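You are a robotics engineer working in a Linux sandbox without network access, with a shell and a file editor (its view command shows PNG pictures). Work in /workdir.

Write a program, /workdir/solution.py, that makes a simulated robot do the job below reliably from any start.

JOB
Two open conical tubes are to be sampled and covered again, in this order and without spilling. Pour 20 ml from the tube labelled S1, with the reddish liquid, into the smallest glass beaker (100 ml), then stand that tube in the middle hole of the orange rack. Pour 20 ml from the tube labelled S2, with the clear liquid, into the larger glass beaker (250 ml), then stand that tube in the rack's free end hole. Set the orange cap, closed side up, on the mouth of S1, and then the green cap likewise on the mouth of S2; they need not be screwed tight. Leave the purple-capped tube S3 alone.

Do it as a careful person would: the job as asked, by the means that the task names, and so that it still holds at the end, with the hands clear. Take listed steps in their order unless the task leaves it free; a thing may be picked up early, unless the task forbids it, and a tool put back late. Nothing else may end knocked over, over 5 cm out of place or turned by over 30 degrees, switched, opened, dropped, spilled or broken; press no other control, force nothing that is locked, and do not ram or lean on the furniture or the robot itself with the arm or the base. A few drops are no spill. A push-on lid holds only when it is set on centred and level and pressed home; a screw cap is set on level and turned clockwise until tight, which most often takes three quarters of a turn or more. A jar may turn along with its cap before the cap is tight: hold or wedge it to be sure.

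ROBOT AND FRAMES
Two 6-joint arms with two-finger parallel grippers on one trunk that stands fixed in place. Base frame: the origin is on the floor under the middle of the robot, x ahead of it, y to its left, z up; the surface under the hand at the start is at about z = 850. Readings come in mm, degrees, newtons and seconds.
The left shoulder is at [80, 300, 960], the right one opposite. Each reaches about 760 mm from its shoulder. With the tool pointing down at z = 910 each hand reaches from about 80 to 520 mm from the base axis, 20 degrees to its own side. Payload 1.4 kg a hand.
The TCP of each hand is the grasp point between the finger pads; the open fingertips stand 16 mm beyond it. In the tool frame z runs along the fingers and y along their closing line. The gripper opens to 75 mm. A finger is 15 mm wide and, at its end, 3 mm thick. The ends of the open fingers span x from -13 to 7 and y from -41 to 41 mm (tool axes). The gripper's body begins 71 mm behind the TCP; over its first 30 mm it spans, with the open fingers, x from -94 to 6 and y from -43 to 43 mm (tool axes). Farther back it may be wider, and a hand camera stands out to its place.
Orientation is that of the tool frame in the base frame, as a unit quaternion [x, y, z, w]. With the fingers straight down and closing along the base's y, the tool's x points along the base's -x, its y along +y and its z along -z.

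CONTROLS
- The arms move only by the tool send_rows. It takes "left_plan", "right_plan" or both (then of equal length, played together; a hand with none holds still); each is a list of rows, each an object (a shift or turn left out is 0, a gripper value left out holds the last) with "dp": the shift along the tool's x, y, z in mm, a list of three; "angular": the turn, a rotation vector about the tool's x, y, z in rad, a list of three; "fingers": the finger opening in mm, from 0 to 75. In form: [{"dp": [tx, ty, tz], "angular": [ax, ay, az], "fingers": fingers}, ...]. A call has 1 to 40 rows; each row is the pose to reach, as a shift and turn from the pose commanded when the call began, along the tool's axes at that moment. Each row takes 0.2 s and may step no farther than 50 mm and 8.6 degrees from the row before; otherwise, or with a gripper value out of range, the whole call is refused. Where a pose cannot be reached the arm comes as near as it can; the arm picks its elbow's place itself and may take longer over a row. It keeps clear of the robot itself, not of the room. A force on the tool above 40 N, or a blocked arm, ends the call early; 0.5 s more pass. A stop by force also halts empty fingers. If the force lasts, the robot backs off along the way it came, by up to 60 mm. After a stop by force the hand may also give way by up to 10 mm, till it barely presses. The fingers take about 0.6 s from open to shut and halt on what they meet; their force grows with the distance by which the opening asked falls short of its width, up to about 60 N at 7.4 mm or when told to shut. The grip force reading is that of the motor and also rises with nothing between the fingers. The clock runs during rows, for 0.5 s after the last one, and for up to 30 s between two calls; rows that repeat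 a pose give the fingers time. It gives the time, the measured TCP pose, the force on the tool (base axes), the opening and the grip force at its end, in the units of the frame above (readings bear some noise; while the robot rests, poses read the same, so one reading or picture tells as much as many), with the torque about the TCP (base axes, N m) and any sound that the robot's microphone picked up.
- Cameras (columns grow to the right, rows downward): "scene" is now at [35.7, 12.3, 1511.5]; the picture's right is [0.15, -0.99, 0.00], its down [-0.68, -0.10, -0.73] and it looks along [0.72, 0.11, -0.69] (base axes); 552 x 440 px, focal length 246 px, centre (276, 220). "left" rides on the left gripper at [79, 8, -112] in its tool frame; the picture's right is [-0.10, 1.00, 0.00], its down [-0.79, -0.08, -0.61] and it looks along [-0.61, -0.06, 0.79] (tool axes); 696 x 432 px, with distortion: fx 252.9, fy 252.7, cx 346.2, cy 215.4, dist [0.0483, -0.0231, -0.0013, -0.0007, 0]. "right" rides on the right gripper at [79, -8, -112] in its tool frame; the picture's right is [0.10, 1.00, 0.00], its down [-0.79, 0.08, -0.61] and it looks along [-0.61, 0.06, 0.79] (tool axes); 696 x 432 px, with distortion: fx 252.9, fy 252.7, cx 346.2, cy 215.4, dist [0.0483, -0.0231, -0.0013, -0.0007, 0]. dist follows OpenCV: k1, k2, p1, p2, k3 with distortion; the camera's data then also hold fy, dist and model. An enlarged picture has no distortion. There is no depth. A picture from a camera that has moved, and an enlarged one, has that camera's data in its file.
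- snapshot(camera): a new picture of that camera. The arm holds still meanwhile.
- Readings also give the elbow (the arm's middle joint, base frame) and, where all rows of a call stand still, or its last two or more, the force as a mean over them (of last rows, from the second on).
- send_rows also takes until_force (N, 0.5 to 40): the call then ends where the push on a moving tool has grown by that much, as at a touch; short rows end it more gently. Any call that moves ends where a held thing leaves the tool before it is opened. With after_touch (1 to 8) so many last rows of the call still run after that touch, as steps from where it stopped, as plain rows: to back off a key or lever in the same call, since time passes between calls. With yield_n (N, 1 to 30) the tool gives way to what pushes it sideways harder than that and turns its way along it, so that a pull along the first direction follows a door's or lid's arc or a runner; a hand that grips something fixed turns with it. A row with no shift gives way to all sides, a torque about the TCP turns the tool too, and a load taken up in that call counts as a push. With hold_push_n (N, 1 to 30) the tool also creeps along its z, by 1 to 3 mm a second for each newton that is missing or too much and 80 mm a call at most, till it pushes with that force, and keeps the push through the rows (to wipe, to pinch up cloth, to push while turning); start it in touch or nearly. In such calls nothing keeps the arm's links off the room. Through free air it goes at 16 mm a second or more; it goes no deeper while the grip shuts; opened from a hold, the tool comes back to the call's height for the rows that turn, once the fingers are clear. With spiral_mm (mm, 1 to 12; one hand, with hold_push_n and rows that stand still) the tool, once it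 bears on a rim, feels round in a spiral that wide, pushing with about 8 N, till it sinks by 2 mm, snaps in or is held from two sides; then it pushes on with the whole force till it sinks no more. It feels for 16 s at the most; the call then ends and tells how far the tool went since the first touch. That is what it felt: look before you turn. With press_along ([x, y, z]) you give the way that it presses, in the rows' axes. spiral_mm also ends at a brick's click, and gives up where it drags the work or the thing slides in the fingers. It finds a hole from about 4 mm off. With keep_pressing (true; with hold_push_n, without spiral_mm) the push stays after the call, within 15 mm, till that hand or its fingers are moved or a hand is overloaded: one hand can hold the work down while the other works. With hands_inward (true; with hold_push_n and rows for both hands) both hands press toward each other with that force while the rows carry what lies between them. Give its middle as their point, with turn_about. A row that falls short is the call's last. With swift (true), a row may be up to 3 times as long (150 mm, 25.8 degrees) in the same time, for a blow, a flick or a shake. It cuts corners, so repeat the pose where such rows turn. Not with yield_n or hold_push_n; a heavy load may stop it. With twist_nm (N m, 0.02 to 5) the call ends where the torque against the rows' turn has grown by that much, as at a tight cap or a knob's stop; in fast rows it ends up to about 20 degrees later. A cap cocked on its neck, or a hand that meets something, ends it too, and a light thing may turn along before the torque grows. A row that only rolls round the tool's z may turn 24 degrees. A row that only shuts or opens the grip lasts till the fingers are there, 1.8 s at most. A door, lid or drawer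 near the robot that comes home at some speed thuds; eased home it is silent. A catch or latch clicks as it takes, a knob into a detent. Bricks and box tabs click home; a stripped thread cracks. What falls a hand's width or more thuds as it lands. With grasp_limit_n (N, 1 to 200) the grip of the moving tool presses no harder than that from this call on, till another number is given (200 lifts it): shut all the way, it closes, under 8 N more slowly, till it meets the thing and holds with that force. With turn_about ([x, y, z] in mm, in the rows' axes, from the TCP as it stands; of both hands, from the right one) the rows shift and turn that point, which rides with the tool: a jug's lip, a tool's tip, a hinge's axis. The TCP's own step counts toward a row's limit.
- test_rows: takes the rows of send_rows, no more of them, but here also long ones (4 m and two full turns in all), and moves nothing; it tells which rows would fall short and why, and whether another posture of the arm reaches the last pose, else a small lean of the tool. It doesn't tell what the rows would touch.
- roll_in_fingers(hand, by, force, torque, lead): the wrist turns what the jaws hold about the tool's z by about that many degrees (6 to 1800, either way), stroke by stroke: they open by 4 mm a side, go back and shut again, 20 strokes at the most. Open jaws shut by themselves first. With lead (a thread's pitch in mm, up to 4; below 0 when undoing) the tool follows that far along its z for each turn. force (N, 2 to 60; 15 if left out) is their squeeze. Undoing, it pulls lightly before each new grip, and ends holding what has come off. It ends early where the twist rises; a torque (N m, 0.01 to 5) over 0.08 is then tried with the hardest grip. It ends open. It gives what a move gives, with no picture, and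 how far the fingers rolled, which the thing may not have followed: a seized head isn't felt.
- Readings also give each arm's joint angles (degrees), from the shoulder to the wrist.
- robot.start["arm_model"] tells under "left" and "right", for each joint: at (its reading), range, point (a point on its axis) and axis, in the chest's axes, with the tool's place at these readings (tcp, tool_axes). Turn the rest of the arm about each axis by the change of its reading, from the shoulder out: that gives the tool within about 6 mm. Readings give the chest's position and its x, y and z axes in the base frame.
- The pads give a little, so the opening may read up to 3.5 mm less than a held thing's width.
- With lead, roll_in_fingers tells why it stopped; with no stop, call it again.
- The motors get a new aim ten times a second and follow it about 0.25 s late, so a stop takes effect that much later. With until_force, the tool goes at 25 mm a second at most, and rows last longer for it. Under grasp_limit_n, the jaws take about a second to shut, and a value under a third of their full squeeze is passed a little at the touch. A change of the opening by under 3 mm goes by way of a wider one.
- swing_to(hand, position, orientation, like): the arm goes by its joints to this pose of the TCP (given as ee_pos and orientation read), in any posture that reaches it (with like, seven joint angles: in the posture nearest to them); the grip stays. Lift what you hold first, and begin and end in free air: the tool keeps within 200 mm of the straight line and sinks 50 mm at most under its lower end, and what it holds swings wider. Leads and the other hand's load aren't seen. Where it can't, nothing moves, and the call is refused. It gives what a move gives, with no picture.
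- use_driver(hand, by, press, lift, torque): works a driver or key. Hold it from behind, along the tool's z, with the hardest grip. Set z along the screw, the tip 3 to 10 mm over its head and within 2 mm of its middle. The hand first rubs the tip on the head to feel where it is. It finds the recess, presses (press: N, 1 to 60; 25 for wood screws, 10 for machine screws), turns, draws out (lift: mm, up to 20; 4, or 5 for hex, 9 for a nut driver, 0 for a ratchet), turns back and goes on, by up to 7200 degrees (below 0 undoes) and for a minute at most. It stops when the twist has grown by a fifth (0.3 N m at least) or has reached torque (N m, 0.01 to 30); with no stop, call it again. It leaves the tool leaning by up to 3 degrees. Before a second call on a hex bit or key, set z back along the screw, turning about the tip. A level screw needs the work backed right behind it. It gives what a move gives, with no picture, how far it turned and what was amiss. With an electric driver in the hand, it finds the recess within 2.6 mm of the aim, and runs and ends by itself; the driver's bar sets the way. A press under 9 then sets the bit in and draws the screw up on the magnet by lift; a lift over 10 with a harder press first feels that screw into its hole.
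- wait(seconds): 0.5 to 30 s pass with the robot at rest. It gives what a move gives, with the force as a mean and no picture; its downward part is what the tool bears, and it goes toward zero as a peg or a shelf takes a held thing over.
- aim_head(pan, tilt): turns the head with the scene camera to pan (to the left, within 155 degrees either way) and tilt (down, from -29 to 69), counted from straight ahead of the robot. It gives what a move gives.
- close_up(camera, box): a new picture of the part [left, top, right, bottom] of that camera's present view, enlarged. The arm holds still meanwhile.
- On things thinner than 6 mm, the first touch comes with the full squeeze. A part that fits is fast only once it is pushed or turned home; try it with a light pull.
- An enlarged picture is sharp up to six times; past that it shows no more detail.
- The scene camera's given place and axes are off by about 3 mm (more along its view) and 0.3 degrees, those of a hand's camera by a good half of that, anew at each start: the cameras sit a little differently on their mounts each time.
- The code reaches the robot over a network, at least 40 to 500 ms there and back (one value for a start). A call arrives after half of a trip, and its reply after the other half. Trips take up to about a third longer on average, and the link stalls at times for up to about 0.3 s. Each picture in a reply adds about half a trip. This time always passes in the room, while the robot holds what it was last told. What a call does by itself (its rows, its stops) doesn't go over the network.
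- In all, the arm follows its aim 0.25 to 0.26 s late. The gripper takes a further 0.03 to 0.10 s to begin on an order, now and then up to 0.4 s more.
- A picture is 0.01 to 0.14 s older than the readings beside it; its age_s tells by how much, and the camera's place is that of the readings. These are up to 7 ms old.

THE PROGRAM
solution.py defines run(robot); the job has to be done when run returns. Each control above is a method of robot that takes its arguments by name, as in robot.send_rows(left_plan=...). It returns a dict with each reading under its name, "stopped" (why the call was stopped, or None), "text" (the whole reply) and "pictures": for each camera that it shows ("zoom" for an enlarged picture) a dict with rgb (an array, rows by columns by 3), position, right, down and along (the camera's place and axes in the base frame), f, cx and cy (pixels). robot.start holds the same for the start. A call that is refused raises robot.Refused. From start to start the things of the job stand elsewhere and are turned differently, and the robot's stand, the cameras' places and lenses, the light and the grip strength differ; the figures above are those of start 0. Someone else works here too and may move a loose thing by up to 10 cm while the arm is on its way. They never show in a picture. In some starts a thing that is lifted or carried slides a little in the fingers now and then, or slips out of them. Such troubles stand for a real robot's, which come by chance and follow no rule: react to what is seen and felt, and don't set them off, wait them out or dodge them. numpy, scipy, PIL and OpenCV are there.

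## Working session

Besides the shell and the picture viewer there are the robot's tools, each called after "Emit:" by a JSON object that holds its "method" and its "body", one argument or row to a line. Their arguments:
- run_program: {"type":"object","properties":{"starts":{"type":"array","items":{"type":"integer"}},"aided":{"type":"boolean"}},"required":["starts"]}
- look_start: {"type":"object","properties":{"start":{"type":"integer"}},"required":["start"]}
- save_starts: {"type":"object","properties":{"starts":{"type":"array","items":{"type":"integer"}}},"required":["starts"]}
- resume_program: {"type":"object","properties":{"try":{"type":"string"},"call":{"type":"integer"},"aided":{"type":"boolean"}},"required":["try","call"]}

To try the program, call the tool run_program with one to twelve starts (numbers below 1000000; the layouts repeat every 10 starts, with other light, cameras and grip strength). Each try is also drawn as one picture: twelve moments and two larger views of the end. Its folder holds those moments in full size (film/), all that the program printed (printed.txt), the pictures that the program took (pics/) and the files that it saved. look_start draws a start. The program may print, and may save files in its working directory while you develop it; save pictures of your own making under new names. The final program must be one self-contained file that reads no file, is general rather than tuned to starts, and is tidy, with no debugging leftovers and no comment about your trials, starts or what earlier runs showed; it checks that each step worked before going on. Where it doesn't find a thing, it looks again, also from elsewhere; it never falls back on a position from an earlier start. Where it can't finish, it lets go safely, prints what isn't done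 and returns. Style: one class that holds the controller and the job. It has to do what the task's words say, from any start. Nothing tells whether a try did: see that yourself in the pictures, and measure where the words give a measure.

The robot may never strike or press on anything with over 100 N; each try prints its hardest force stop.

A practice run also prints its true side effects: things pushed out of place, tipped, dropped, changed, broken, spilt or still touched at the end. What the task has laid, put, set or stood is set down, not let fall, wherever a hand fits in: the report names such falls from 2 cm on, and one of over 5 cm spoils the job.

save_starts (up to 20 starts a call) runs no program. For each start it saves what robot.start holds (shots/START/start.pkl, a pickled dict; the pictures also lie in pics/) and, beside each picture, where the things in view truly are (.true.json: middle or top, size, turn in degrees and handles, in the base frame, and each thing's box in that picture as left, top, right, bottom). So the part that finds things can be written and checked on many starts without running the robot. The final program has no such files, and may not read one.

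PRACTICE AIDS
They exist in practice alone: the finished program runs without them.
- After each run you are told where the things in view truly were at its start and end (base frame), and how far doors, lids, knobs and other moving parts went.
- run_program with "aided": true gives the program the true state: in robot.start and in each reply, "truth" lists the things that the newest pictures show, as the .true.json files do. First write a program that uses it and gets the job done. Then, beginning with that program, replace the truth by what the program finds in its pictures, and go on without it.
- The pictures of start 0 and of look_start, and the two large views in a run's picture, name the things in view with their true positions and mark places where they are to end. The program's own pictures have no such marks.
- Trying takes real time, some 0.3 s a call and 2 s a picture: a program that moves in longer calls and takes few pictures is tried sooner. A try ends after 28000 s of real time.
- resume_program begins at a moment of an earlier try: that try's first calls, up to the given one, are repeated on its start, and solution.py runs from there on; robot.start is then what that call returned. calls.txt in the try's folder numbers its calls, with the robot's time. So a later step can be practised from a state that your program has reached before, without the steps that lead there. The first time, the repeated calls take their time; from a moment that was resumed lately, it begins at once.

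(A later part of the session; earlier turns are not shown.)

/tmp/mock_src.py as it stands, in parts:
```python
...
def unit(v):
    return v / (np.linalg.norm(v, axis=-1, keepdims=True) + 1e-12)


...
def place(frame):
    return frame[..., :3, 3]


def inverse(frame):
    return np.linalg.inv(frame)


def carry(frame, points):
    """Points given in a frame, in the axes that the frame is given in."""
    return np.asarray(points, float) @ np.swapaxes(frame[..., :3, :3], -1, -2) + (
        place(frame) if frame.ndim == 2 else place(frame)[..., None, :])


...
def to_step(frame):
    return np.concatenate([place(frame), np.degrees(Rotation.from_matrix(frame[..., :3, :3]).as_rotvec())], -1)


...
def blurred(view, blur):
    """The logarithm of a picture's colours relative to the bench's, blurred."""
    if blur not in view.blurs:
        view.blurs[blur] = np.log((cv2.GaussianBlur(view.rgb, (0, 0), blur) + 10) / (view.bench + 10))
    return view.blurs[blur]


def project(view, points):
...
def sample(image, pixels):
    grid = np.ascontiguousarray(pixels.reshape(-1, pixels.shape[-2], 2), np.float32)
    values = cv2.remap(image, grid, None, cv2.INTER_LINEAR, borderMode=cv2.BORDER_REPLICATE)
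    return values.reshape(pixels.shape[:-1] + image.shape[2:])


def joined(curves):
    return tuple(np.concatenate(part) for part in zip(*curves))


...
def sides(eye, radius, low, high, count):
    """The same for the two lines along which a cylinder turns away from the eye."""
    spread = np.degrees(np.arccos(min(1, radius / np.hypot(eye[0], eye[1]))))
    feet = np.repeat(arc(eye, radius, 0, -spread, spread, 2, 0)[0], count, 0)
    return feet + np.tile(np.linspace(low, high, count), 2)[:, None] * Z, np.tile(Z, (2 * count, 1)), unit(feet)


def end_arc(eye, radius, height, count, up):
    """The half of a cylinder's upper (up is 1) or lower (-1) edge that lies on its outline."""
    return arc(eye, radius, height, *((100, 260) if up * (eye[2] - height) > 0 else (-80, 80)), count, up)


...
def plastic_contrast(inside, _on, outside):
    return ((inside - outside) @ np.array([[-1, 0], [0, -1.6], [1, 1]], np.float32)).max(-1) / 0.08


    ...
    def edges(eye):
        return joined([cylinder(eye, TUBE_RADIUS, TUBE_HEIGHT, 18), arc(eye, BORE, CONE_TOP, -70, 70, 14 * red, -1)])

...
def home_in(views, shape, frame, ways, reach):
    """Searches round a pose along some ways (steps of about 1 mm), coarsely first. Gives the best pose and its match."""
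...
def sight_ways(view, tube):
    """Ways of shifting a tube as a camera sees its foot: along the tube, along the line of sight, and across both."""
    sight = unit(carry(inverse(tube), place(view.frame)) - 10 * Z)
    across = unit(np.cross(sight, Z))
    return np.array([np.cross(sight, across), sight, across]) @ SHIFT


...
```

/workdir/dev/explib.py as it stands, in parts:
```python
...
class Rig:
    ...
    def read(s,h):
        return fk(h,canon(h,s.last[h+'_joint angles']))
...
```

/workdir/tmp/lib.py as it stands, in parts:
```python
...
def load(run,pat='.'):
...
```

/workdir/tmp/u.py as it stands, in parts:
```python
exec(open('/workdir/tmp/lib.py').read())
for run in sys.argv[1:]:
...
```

View /workdir/tmp/m.png

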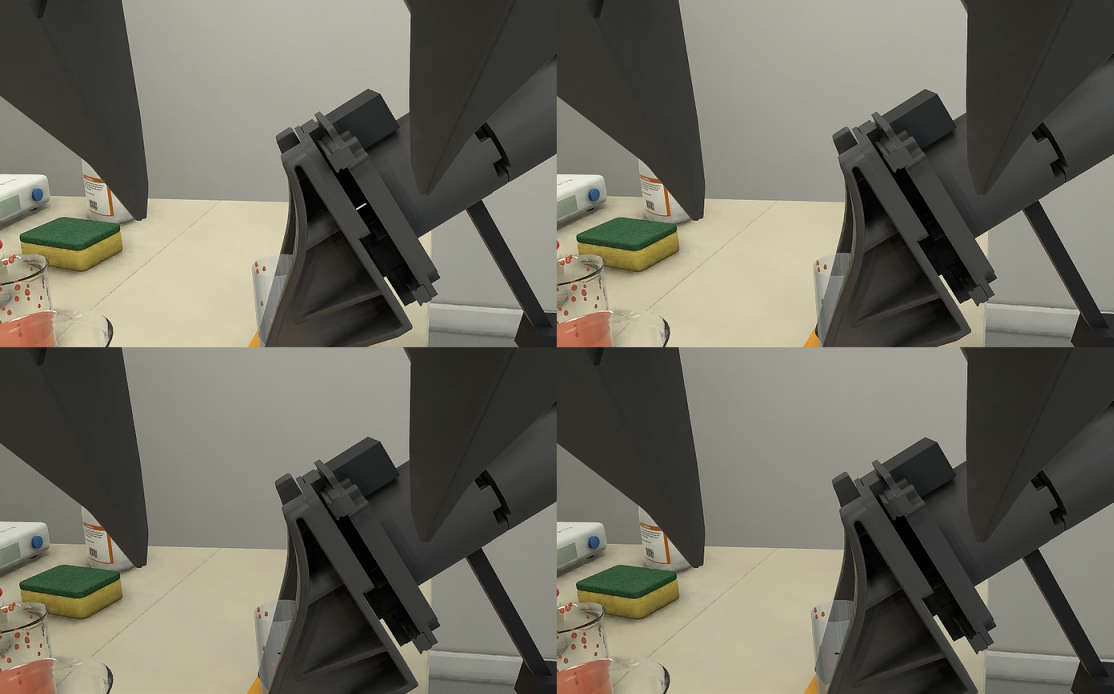

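```bash
cd /workdir; cat > tmp/s6.py <<'E'
exec(open('/workdir/tmp/lib.py').read())
def mk(edges,k=1):
    s=SimpleNamespace(radius=14,height=113,contrast=lambda *a:plastic_contrast(*a)/k,edges=lambda eye: joined(edges(eye))); return s
def centre_line(view,tube,hs,k):
    """midpoint between the two outermost edges, by height"""
    eye=carry(inverse(tube),place(view.frame)); across=unit(np.cross(eye,Z)); offs=np.arange(-19,19.01,.1)
    P=sample(blurred(view,.9),project(view,carry(tube,hs[:,None,None]*Z+offs[:,None]*across)))
    out=[]
    for row in P:
        e=[]
        for half in (row[:190],row[::-1][:190]):
            d=plastic_contrast(half,None,half[:20].mean(0)); t=min(k,.5*d[30:75].max()); i=np.argmax(d>t)
            e.append(i-1+(t-d[i-1])/(d[i]-d[i-1]+1e-9))
        out.append(((e[0]-e[1])*.05,19-(e[0]+e[1])*.05))
    return np.array(out),across
SH=[TUBE_ENDS,mk(lambda e:[sides(e,14,1,54,40),end_arc(e,14,0,20,-1)]),mk(lambda e:[sides(e,14,1,54,40),end_arc(e,14,0,20,-1)],3),mk(lambda e:[sides(e,14,1,54,40),end_arc(e,14,0,20,-1)],.5)]
for run in sys.argv[1:]:
    for e in load(run,r"scene z .*check_hold \['S"):
        h=next(h for h in SIDE if e['load'][h]); T=e['tool'][h]@TUBE_GRIP.hold; v=e['view']; o=''
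        W=np.vstack([sight_ways(v,T)[[0,2]],.7*FREE[4]]); F0,_=home_in([v],TUBE_ENDS,T,W,16)
        for sh in SH:
            F,s=home_in([v],sh,F0,W,3); o+=f' | {s:.2f} {to_step(inverse(T)@F)[4]:5.1f}'
        for k in (.6,1):
            hs=np.arange(2,52,1.); c,a=centre_line(v,F0,hs,k); keep=np.ones(len(hs),bool)
            for _ in range(4): p=np.polyfit(hs[keep],c[keep,0],1); r=np.abs(c[:,0]-np.polyval(p,hs)); keep=r<=np.quantile(r,.75)
            o+=f' || {to_step(inverse(T)@F0)[4]+np.degrees(p[0])/a[0]:5.2f} r {np.median(c[:,1]):.1f} {np.median(r):.2f}'
        print(run[-2:],e['call'],e['load'][h],o)
E
python3 tmp/s6.py 020_start41 021_start41 025_start51 025_start42 025_start43 025_start44 018_start30 018_start35
```

```text
41 64 S1  | 0.82   0.4 | 0.90  -1.4 | 0.51  -1.0 | 0.99  -1.5 || -1.46 r 14.3 0.03 || -1.61 r 14.0 0.03
41 64 S1  | 0.83   0.6 | 0.90  -0.0 | 0.51   0.3 | 0.99  -0.2 ||  0.26 r 14.2 0.04 ||  0.13 r 14.0 0.04
51 65 S1  | 0.79   0.5 | 0.85  -0.0 | 0.45  -0.1 | 0.98  -0.2 || -0.20 r 14.2 0.04 || -0.23 r 13.9 0.05
51 86 S1  | 0.76   1.2 | 0.81   0.9 | 0.43   0.9 | 0.97   0.9 || -1.13 r 14.3 0.03 || -1.29 r 14.0 0.04
51 101 S1  | 0.78   0.2 | 0.86  -0.9 | 0.46  -0.8 | 0.98  -0.7 || -0.88 r 14.2 0.03 || -0.93 r 14.0 0.03
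51 116 S1  | 0.80  -1.2 | 0.85  -1.1 | 0.44  -0.9 | 0.98  -1.1 || -1.01 r 14.2 0.03 || -1.08 r 13.9 0.03
51 183 S2  | 0.78   1.5 | 0.88   1.1 | 0.46   1.0 | 0.98   1.3 ||  1.02 r 14.1 0.03 ||  1.00 r 13.9 0.04
51 204 S2  | 0.79  -1.3 | 0.88  -2.3 | 0.46  -2.0 | 0.98  -2.5 || -2.40 r 14.1 0.04 || -2.41 r 13.9 0.04
51 219 S2  | 0.79  -4.9 | 0.86  -3.8 | 0.45  -3.7 | 0.97  -3.8 || -3.65 r 14.1 0.05 || -3.68 r 13.9 0.04
51 259 S2  | 0.79  -3.3 | 0.86  -3.8 | 0.44  -3.7 | 0.97  -3.7 || -3.85 r 14.1 0.04 || -3.87 r 13.9 0.04
42 63 S1  | 0.80  -0.5 | 0.87   0.2 | 0.45   0.6 | 0.99  -0.2 || -0.06 r 14.1 0.03 || -0.09 r 13.9 0.02
42 84 S1  | 0.82  -0.9 | 0.87  -0.5 | 0.45  -0.1 | 0.99  -0.5 || -0.46 r 14.1 0.02 || -0.65 r 13.8 0.02
42 105 S1  | 0.82  -0.3 | 0.86  -0.6 | 0.43  -0.6 | 0.98  -0.5 || -0.43 r 14.1 0.03 || -0.52 r 13.8 0.03
42 159 S2  | 0.81   0.1 | 0.88  -0.8 | 0.45  -0.6 | 0.98  -1.5 || -0.98 r 14.1 0.04 || -0.92 r 13.8 0.04
42 180 S2  | 0.80  -1.3 | 0.88  -1.0 | 0.46  -0.6 | 0.98  -1.2 || -0.90 r 14.1 0.04 || -0.95 r 13.8 0.04
42 195 S2  | 0.81  -0.6 | 0.88  -1.0 | 0.46  -1.0 | 0.99  -1.1 || -1.29 r 14.1 0.06 || -1.24 r 13.8 0.05
43 64 S1  | 0.80  -4.0 | 0.89  -4.9 | 0.48  -4.9 | 0.99  -4.9 || -5.13 r 14.1 0.03 || -5.07 r 13.9 0.03
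44 63 S1  | 0.80   1.0 | 0.86  -1.0 | 0.44  -0.8 | 0.98  -0.9 || -1.22 r 14.2 0.04 || -1.27 r 14.0 0.05
44 84 S1  | 0.80   0.3 | 0.87  -1.0 | 0.44  -1.0 | 0.99  -0.8 || -1.29 r 14.2 0.05 || -1.38 r 14.0 0.04
44 99 S1  | 0.78   0.4 | 0.87  -1.0 | 0.44  -1.1 | 0.99  -0.9 || -1.15 r 14.2 0.04 || -1.23 r 14.0 0.05
44 168 S2  | 0.78   1.6 | 0.91  -0.4 | 0.50  -0.3 | 0.99  -0.3 || -0.64 r 14.2 0.03 || -0.61 r 14.0 0.03
44 189 S2  | 0.79   0.8 | 0.91  -0.8 | 0.51  -0.5 | 0.99  -0.5 || -0.83 r 14.2 0.03 || -0.92 r 14.0 0.02
44 204 S2  | 0.79   1.4 | 0.91  -1.0 | 0.51  -0.7 | 0.99  -1.1 || -0.78 r 14.2 0.02 || -0.91 r 14.0 0.03
44 219 S2  | 0.81  -0.5 | 0.91  -0.6 | 0.51  -0.6 | 0.99  -0.5 || -0.95 r 14.2 0.03 || -0.93 r 14.0 0.03
44 234 S2  | 0.80  -0.0 | 0.91  -1.1 | 0.51  -1.1 | 0.99  -1.1 || -1.23 r 14.2 0.03 || -1.18 r 14.0 0.02
30 62 S1  | 0.81  -0.3 | 0.78  -0.7 | 0.41  -0.7 | 0.88  -1.2 || -1.58 r 14.2 0.10 || -1.64 r 13.9 0.11
30 83 S1  | 0.79  -0.8 | 0.78  -0.3 | 0.41  -0.5 | 0.89   0.2 || -1.45 r 14.2 0.07 || -1.12 r 13.9 0.02
30 98 S1  | 0.83  -0.2 | 0.78  -0.7 | 0.42  -0.6 | 0.88  -0.3 || -1.41 r 14.2 0.11 || -1.23 r 13.9 0.05
30 171 S2  | 0.77  -0.7 | 0.74  -0.9 | 0.40  -0.7 | 0.84  -2.8 || -2.31 r 14.2 0.31 || -2.26 r 14.0 0.31
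30 192 S2  | 0.77  -0.8 | 0.75  -1.3 | 0.41  -1.4 | 0.84  -2.6 || -2.12 r 14.2 0.25 || -2.25 r 14.0 0.26
30 207 S2  | 0.77  -0.8 | 0.76  -0.8 | 0.41  -1.1 | 0.85  -0.8 || -2.55 r 14.2 0.32 || -2.66 r 14.0 0.32
35 65 S1  | 0.77  -0.9 | 0.73  -1.3 | 0.36  -1.2 | 0.83  -1.4 || -2.59 r 14.2 0.25 || -2.45 r 13.9 0.21
35 86 S1  | 0.74  -2.0 | 0.69  -2.4 | 0.36  -2.8 | 0.80  -2.8 || -3.24 r 14.2 0.17 || -3.33 r 14.0 0.19
35 101 S1  | 0.72  -1.7 | 0.68  -2.6 | 0.36  -2.7 | 0.78  -2.7 || -3.30 r 15.5 0.27 || -3.22 r 14.9 0.25
35 165 S1  | 0.64  -2.6 | 0.64  -3.4 | 0.33  -3.4 | 0.76  -5.5 || -5.73 r 15.3 0.77 || -5.72 r 15.1 0.74
35 253 S2  | 0.84  -1.6 | 0.81  -0.8 | 0.45  -0.9 | 0.91  -0.4 || -1.37 r 14.1 0.04 || -1.35 r 14.0 0.04
35 274 S2  | 0.82   0.4 | 0.77  -0.1 | 0.42  -0.1 | 0.85  -0.7 || -0.01 r 14.2 0.05 || -0.03 r 14.0 0.05
35 289 S2  | 0.77   1.1 | 0.73   0.8 | 0.41   0.5 | 0.81   1.1 || -0.85 r 14.3 0.35 || -0.89 r 14.1 0.34
```

```bash
cd /workdir && cat b.sh && wc -l dev/*.py && cat dev/p1_geom.py dev/p2_vision.py
```

```text
#!/bin/bash
./build.sh p1_geom.py p2_vision.py p2c_glass.py p2b_plan.py p3_arm.py p4_plan.py p5_job.py "$@"; python3 -c "import solution"
   108 dev/dbg.py
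    15 dev/e1.py
    28 dev/e10.py
    21 dev/e11.py
    15 dev/e12.py
    10 dev/e2.py
    39 dev/e3.py
    57 dev/e4.py
    97 dev/e5.py
    95 dev/e6.py
    20 dev/e7.py
    12 dev/e8.py
    15 dev/e9.py
    35 dev/explib.py
    38 dev/kin.py
   150 dev/p1_geom.py
   186 dev/p2_vision.py
   108 dev/p2b_plan.py
   179 dev/p2c_glass.py
   272 dev/p3_arm.py
    66 dev/p4_plan.py
   396 dev/p5_job.py
   135 dev/vis0.py
  2097 total
from types import SimpleNamespace

import cv2
import numpy as np
from scipy.ndimage import gaussian_filter1d
from scipy.spatial.transform import Rotation

X, Y, Z = np.eye(3)
BENCH = 850.0
WORK_AREA = np.array([[300.0, -420.0], [790.0, 420.0]])
SIDE, OTHER = {"left": 1, "right": -1}, {"left": "right", "right": "left"}

# The arm. Joint angles are in degrees and counted for both arms as for the right one.
PAN, SHOULDER, PITCH, ROLL = 0, 1, 3, 5
JOINT_MIN = np.array([-140, -88, 2, -88, 2, -118.0])
JOINT_MAX = np.array([140, 118, 175, 88, 178, 118.0])
UPPER_ARM, FOREARM, WRIST = 264.0, np.array([245.0, 0, 60]), 74.0
TCP_FROM_WRIST = np.array([44.0, 0, 166.3])
TOOL_AHEAD = np.array([[0, 0, 1], [0, 1, 0], [-1, 0, 0.0]])
FRICTION = np.array([0.25, 0.6, 0.55, 0.35, 0.3, 0.3])
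BACKLASH = np.array([0.13, 0.035, 0.01, 0.01, 0.09, 0.02])


# ---------------------------------------------------------------- poses (4 x 4 matrices)

def unit(v):
    return v / (np.linalg.norm(v, axis=-1, keepdims=True) + 1e-12)


def turn(axis, degrees):
    """Rotation matrices about one axis."""
    vectors = np.radians(np.asarray(degrees, float))[..., None] * unit(np.asarray(axis, float))
    return Rotation.from_rotvec(vectors.reshape(-1, 3)).as_matrix().reshape(vectors.shape + (3,))


def pose(position=(0, 0, 0), rotation=np.eye(3)):
    position, rotation = np.asarray(position, float), np.asarray(rotation, float)
    result = np.zeros(np.broadcast_shapes(position.shape[:-1], rotation.shape[:-2]) + (4, 4))
    result[..., :3, :3], result[..., :3, 3], result[..., 3, 3] = rotation, position, 1
    return result


def place(frame):
    return frame[..., :3, 3]


def inverse(frame):
    return np.linalg.inv(frame)


def carry(frame, points):
    """Points given in a frame, in the axes that the frame is given in."""
    return np.asarray(points, float) @ np.swapaxes(frame[..., :3, :3], -1, -2) + (
        place(frame) if frame.ndim == 2 else place(frame)[..., None, :])


def shifted(frame, shift):
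    return pose(shift) @ frame


def from_step(step):
    """The pose for a shift in mm and a rotation vector in degrees."""
    return pose(step[..., :3], Rotation.from_rotvec(np.radians(step[..., 3:])).as_matrix())


def to_step(frame):
    return np.concatenate([place(frame), np.degrees(Rotation.from_matrix(frame[..., :3, :3]).as_rotvec())], -1)


def upright(frame):
    """The same pose, turned by as little as makes its z point up."""
    return pose(place(frame), Rotation.align_vectors([Z], [frame[:3, 2]])[0].as_matrix() @ frame[:3, :3])


def lean(frame):
    return np.degrees(np.arccos(min(1, frame[2, 2])))


def heading(yaw, pitch, roll=0.0):
    """Tool orientation with the fingers turned left by yaw and down by pitch."""
    return turn(Z, yaw) @ turn(Y, pitch) @ turn(X, roll) @ TOOL_AHEAD


def yaw_of(tool):
    return np.degrees(np.arctan2(tool[..., 1, 2], tool[..., 0, 2]))


def between(start, end, mm, degrees):
    """Poses on the straight way from start to end, eased at both ends, in steps no longer than given."""
    shift = place(end) - place(start)
    spin = to_step(inverse(start) @ end)[3:]
    steps = max(np.linalg.norm(shift) / mm, np.linalg.norm(spin) / degrees)
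    count = int(np.ceil(steps)) + (2 if steps > 1.5 else 0)
    speed = np.minimum(1, np.minimum(np.arange(count) + 0.5, np.arange(count)[::-1] + 0.5) / 2) if count else np.ones(1)
    share = (np.cumsum(speed) / speed.sum())[:, None]
    return pose(place(start) + share * shift,
                start[:3, :3] @ Rotation.from_rotvec(np.radians(share * spin)).as_matrix())


# ---------------------------------------------------------------- kinematics

def arm_base(hand):
    return np.array([60.0, 300.0 * SIDE[hand], 960.0])


def tool_pose(hand, q):
    q = np.asarray(q, float)
    axes = turn(Z, q[..., 0])
    point = arm_base(hand) + 20 * axes[..., 0]
    axes = axes @ turn(Y, q[..., 1])
    point = point + UPPER_ARM * axes[..., 2]
    axes = axes @ turn(Y, q[..., 2] - 90)
    point = point + axes @ FOREARM
    axes = axes @ turn(Y, q[..., 3])
    point = point + WRIST * axes[..., 0]
    axes = axes @ turn(Z, 90 - q[..., 4]) @ turn(X, q[..., 5]) @ TOOL_AHEAD
    return pose(point + axes @ TCP_FROM_WRIST, axes)


def joint_angles(hand, tool):
    """The elbow-up joint angles for tool poses; not a number where they are too far away."""
    wrist = place(tool) - tool[..., :3, :3] @ TCP_FROM_WRIST - arm_base(hand)
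    pan = np.arctan2(wrist[..., 1], wrist[..., 0])
    axes = turn(Z, -np.degrees(pan)) @ tool[..., :3, :3] @ TOOL_AHEAD.T
    yaw = np.arcsin(np.clip(axes[..., 1, 0], -1, 1))
    pitch = np.arctan2(-axes[..., 2, 0], axes[..., 0, 0])
    roll = np.arctan2(-axes[..., 1, 2], axes[..., 1, 1])
    out = np.hypot(wrist[..., 0], wrist[..., 1]) - 20 - WRIST * np.cos(pitch)
    up = wrist[..., 2] + WRIST * np.sin(pitch)
    forearm = np.linalg.norm(FOREARM)
    cosine = (out ** 2 + up ** 2 - UPPER_ARM ** 2 - forearm ** 2) / (2 * UPPER_ARM * forearm)
    bend = np.arccos(np.where(np.abs(cosine) < 1, cosine, np.nan))
    shoulder = np.arctan2(out, up) - np.arctan2(forearm * np.sin(bend), UPPER_ARM + forearm * np.cos(bend))
    elbow = bend + np.arctan2(FOREARM[2], FOREARM[0])
    return np.degrees(np.stack([pan, shoulder, elbow, pitch - shoulder - elbow + np.pi / 2, np.pi / 2 - yaw, roll], -1))


def joint_room(q):
    """Degrees left to the nearest joint limit or to the stretched elbow."""
    room = np.minimum(q - JOINT_MIN, JOINT_MAX - q).min(-1)
    return np.nan_to_num(np.minimum(room, (q[..., 2] - 26) / 2), nan=-90)


def sag(q):
    """How far the joints give under the arm's weight, beyond what their motors read."""
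    upper, fore, wrist = np.radians([q[..., 1], q[..., 1] + q[..., 2] - 90, q[..., 1] + q[..., 2] + q[..., 3] - 90])
    give = np.zeros(q.shape)
    give[..., 1] = 0.43 * np.sin(upper) + 0.24 * np.cos(fore)
    give[..., 3] = 0.55 * np.cos(wrist)
    return give


# ---------------------------------------------------------------- pictures

def make_view(picture, bench=None):
    """A picture with its camera: frame has the picture's right, down and along as its axes."""
    left, _, right = np.linalg.svd(np.column_stack([picture["right"], picture["down"], picture["along"]]))
    rgb = picture["rgb"].astype(np.float32)
    return SimpleNamespace(
        rgb=rgb, bench=bench_colour(rgb) if bench is None else bench, blurs={},
        frame=pose(picture["position"], left @ right), focal=np.array([picture["f"], picture.get("fy", picture["f"])]),
        centre=np.array([picture["cx"], picture["cy"]]) - 0.5, distortion=np.array(picture.get("dist", np.zeros(5)), float))


def bench_colour(rgb):
    hue, saturation, value = np.moveaxis(cv2.cvtColor(rgb / 255, cv2.COLOR_RGB2HSV), -1, 0)
    beige = (hue > 20) & (hue < 110) & (saturation > 0.08) & (saturation < 0.45) & (value > 0.45)
    return np.median(rgb[beige] if beige.any() else rgb.reshape(-1, 3), 0)


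def blurred(view, blur):
    """The logarithm of a picture's colours relative to the bench's, blurred."""
    if blur not in view.blurs:
        view.blurs[blur] = np.log((cv2.GaussianBlur(view.rgb, (0, 0), blur) + 10) / (view.bench + 10))
    return view.blurs[blur]


def project(view, points):
    local = (np.asarray(points, float) - place(view.frame)) @ view.frame[:3, :3]
    depth = np.maximum(local[..., 2], 1e-3)
    x, y = np.clip(local[..., 0] / depth, -1.8, 1.8), np.clip(local[..., 1] / depth, -1.3, 1.3)
    if view.distortion.any():
        k1, k2, p1, p2, k3 = view.distortion
        r2 = x * x + y * y
        gain = 1 + r2 * (k1 + r2 * (k2 + r2 * k3))
        x, y = x * gain + 2 * p1 * x * y + p2 * (r2 + 2 * x * x), y * gain + p1 * (r2 + 2 * y * y) + 2 * p2 * x * y
    return np.stack([x, y], -1) * view.focal + view.centre


def rays(view, pixels):
    flat = (np.asarray(pixels, float) - view.centre) / view.focal
    if view.distortion.any():
        flat = cv2.undistortPoints(flat.reshape(-1, 1, 2), np.eye(3), view.distortion).reshape(flat.shape)
    return unit(np.concatenate([flat, np.ones(flat.shape[:-1] + (1,))], -1) @ view.frame[:3, :3].T)


def at_height(view, pixels, height):
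    """Where the sight lines of pixels meet a level plane."""
    lines = rays(view, pixels)
    return place(view.frame) + lines * ((height - place(view.frame)[2]) / np.minimum(lines[..., 2:], -1e-3))


def in_view(view, pixels, margin=3):
    return ((pixels > margin) & (pixels < np.array(view.rgb.shape[1::-1]) - 1 - margin)).all(-1)


def sample(image, pixels):
    grid = np.ascontiguousarray(pixels.reshape(-1, pixels.shape[-2], 2), np.float32)
    values = cv2.remap(image, grid, None, cv2.INTER_LINEAR, borderMode=cv2.BORDER_REPLICATE)
    return values.reshape(pixels.shape[:-1] + image.shape[2:])


def joined(curves):
    return tuple(np.concatenate(part) for part in zip(*curves))


def box(low, high):
    return np.array([(x, y, z) for x in (low[0], high[0]) for y in (low[1], high[1]) for z in (low[2], high[2])], float)


# ---------------------------------------------------------------- the rack, which also serves as a gauge

RACK_HOLES = np.array([-84.0, -42, 0, 42, 84])
HOLES = {"S3": RACK_HOLES[0], "S1": RACK_HOLES[2], "S2": RACK_HOLES[4]}
RACK_TOP, RACK_UNDER, RACK_FLOOR, HOLE_RADIUS = 54.3, 50.1, 3.8, 15.5
RACK_BOARDS = [((-36, -110, 0), (36, 110, RACK_FLOOR)), ((-30, -110, 0), (30, -106, RACK_TOP)),
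               ((-30, 106, 0), (30, 110, RACK_TOP)), ((-30, -110, RACK_UNDER), (30, 110, RACK_TOP))]


def orange(colours):
    """How orange colours are that are given relative to the bench's."""
    return colours[..., 0] - colours[..., 2]


def rack_edges():
    """Points on the rack's edges, and the edges' directions there."""
    def line(start, end, spacing):
        run = np.subtract(end, start)
        count = int(np.linalg.norm(run) / spacing)
        return start + run * ((np.arange(count) + 0.5) / count)[:, None], np.tile(unit(run), (count, 1))

    out = turn(Z, np.arange(0, 360, 15)) @ X
    curves = [(HOLE_RADIUS * out + [0, hole, z], np.cross(Z, out)) for hole in RACK_HOLES for z in (RACK_UNDER, RACK_TOP)]
    for s in (-1, 1):
        curves += [line((s * x, -108, z), (s * x, 108, z), 5)
                   for x, z in ((36, 0), (36, RACK_FLOOR), (30, RACK_UNDER), (30, RACK_TOP))]
        curves += [line((s * 30, y, 6), (s * 30, y, 48), 4) for y in (-110, -106, 106, 110)]
        curves += [line((-x, s * 110, z), (x, s * 110, z), 4) for x, z in ((34, 0), (28, RACK_TOP))]
    return joined(curves)


def hits_rack(eye, lines):
    hit = []
    for low, high in RACK_BOARDS:
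        a, b = (low - eye) / (lines + 1e-12), (high - eye) / (lines + 1e-12)
        enter, leave = np.minimum(a, b).max(-1), np.maximum(a, b).min(-1)
        hit.append((enter < leave) & (enter > 0))
    ends = [eye + lines * along[..., None] for along in (enter, leave)]
    for hole in RACK_HOLES:
        hit[-1] &= ~np.all([np.hypot(end[..., 0], end[..., 1] - hole) < HOLE_RADIUS for end in ends], 0)
    return np.any(hit, 0)


def rack_outline(view, frame):
    """The edge points that lie on the rack's outline in a view, their pixels and outward normals there."""
    eye = carry(inverse(frame), place(view.frame))
    points, tangents = rack_edges()
    pixels = project(view, carry(frame, points))
    normals = unit(project(view, carry(frame, points + 0.2 * tangents)) - pixels)[:, ::-1] * [1, -1]
    scale = view.focal[0] / np.linalg.norm(eye - points, axis=1, keepdims=True)
    hit = [hits_rack(eye, rays(view, pixels + mm * scale * normals) @ frame[:3, :3]) for mm in (-1.8, -0.35, 0.35, 1.8)]
    keep = (hit[0] == hit[1]) & (hit[2] == hit[3]) & (hit[1] != hit[2]) & in_view(view, pixels)
    keep &= (carry(frame, points) - place(view.frame)) @ view.frame[:3, 2] > 20
    return points[keep], pixels[keep], (normals * np.where(hit[1], 1, -1)[:, None])[keep]


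def orange_edges(view, pixels, normals, reach):
    """How far along each normal orange gives way to a pale background, and whether it does."""
    offsets = np.arange(-reach - 4, reach + 4.01, 0.5)
    profiles = sample(view.rgb, pixels[:, None] + normals[:, None] * offsets[:, None]) / view.bench
    beyond = profiles[:, np.minimum(np.arange(len(offsets)) + 6, len(offsets) - 1)]
    fall = -gaussian_filter1d(orange(profiles), 1.5, axis=1, order=1) * ((orange(beyond) < 0.25) & (beyond[..., 1] > 0.42))
    best = 8 + fall[:, 8:-8].argmax(1)
    before, peak, after = (fall[np.arange(len(best)), best + k] for k in (-1, 0, 1))
    fine = np.clip(0.5 * (before - after) / np.minimum(before - 2 * peak + after, -1e-8), -1, 1)
    return offsets[best] + 0.5 * fine, (peak > 0.025) & (before <= peak) & (after <= peak)


def fit_rack(view, guess, spread, reach):
    """Moves the rack from a guessed pose until its outline lies on the picture's edges.

    spread is the guess's uncertainty in the rack's axes (mm, degrees), reach the first search width
    in pixels. Gives the pose and the weight of the evidence for it, or None if the rack is not there.
    """
    frame, prior = guess, np.diag(1 / np.array(spread, float) ** 2)
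    for width in np.geomspace(reach, 2, 6).round():
        points, pixels, normals = rack_outline(view, frame)
        if len(points) < 30:
            return None
        offsets, found = orange_edges(view, pixels, normals, width)
        points, normals, targets = points[found], normals[found], (pixels + normals * offsets[:, None])[found]
        for _ in range(3):
            miss, *nudged = (((project(view, carry(frame @ from_step(step), points)) - targets) * normals).sum(1)
                             for step in 0.01 * np.eye(7, 6, -1))
            slopes = (np.array(nudged) - miss).T / 0.01
            weighted = slopes.T / (1 + (4 * miss / width) ** 2) / (0.3 * width) ** 2
            pull = weighted @ miss + prior @ to_step(inverse(guess) @ frame)
            frame = frame @ from_step(-np.linalg.solve(weighted @ slopes + prior, pull))
    count = int((np.abs(miss) < 0.6 + view.focal[0] / 700).sum())
    fit = SimpleNamespace(frame=frame, weight=weighted @ slopes, count=count, share=count / len(found))
    return fit if count >= 30 and fit.share >= 0.3 else None


def swivel_onto_rack(view, frame, degrees):
    """The rack's pose after the swivel about the camera that best lays it on the orange in the picture."""
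    points, _, normals = rack_outline(view, frame)
    if not len(points):
        return frame
    mask = cv2.GaussianBlur((orange(view.rgb / view.bench) > 0.4).astype(np.float32), (0, 0), 2.5)
    steps = np.arange(-degrees, degrees + 0.1, 0.8)
    turns = np.stack(np.meshgrid(steps, steps, steps[::4]), -1).reshape(-1, 3)
    frames = view.frame @ from_step(np.hstack([0 * turns, turns])) @ inverse(view.frame) @ frame
    pixels = project(view, carry(frames, points))
    return frames[(sample(mask, pixels - 3 * normals) - sample(mask, pixels + 3 * normals)).sum(1).argmax()]


def rough_rack(view):
    """The pose of the largest orange patch on the bench, with its y along the patch, or None."""
    mask = (orange(view.rgb / view.bench) > 0.5).astype(np.uint8)
    _, labels = cv2.connectedComponents(cv2.morphologyEx(mask, cv2.MORPH_CLOSE, np.ones((3, 3))))
    spots = at_height(view, np.argwhere(mask)[:, ::-1], BENCH + 0.7 * RACK_TOP)[:, :2] if mask.any() else np.zeros((0, 2))
    labels = labels[mask > 0] * ((spots > WORK_AREA[0]) & (spots < WORK_AREA[1])).all(1)
    if np.count_nonzero(labels) < 100:
        return None
    middle, size, angle = cv2.minAreaRect(spots[labels == np.bincount(labels[labels > 0]).argmax()].astype(np.float32))
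    return pose((*middle, BENCH), turn(Z, angle + 90 * (size[0] > size[1])))
```

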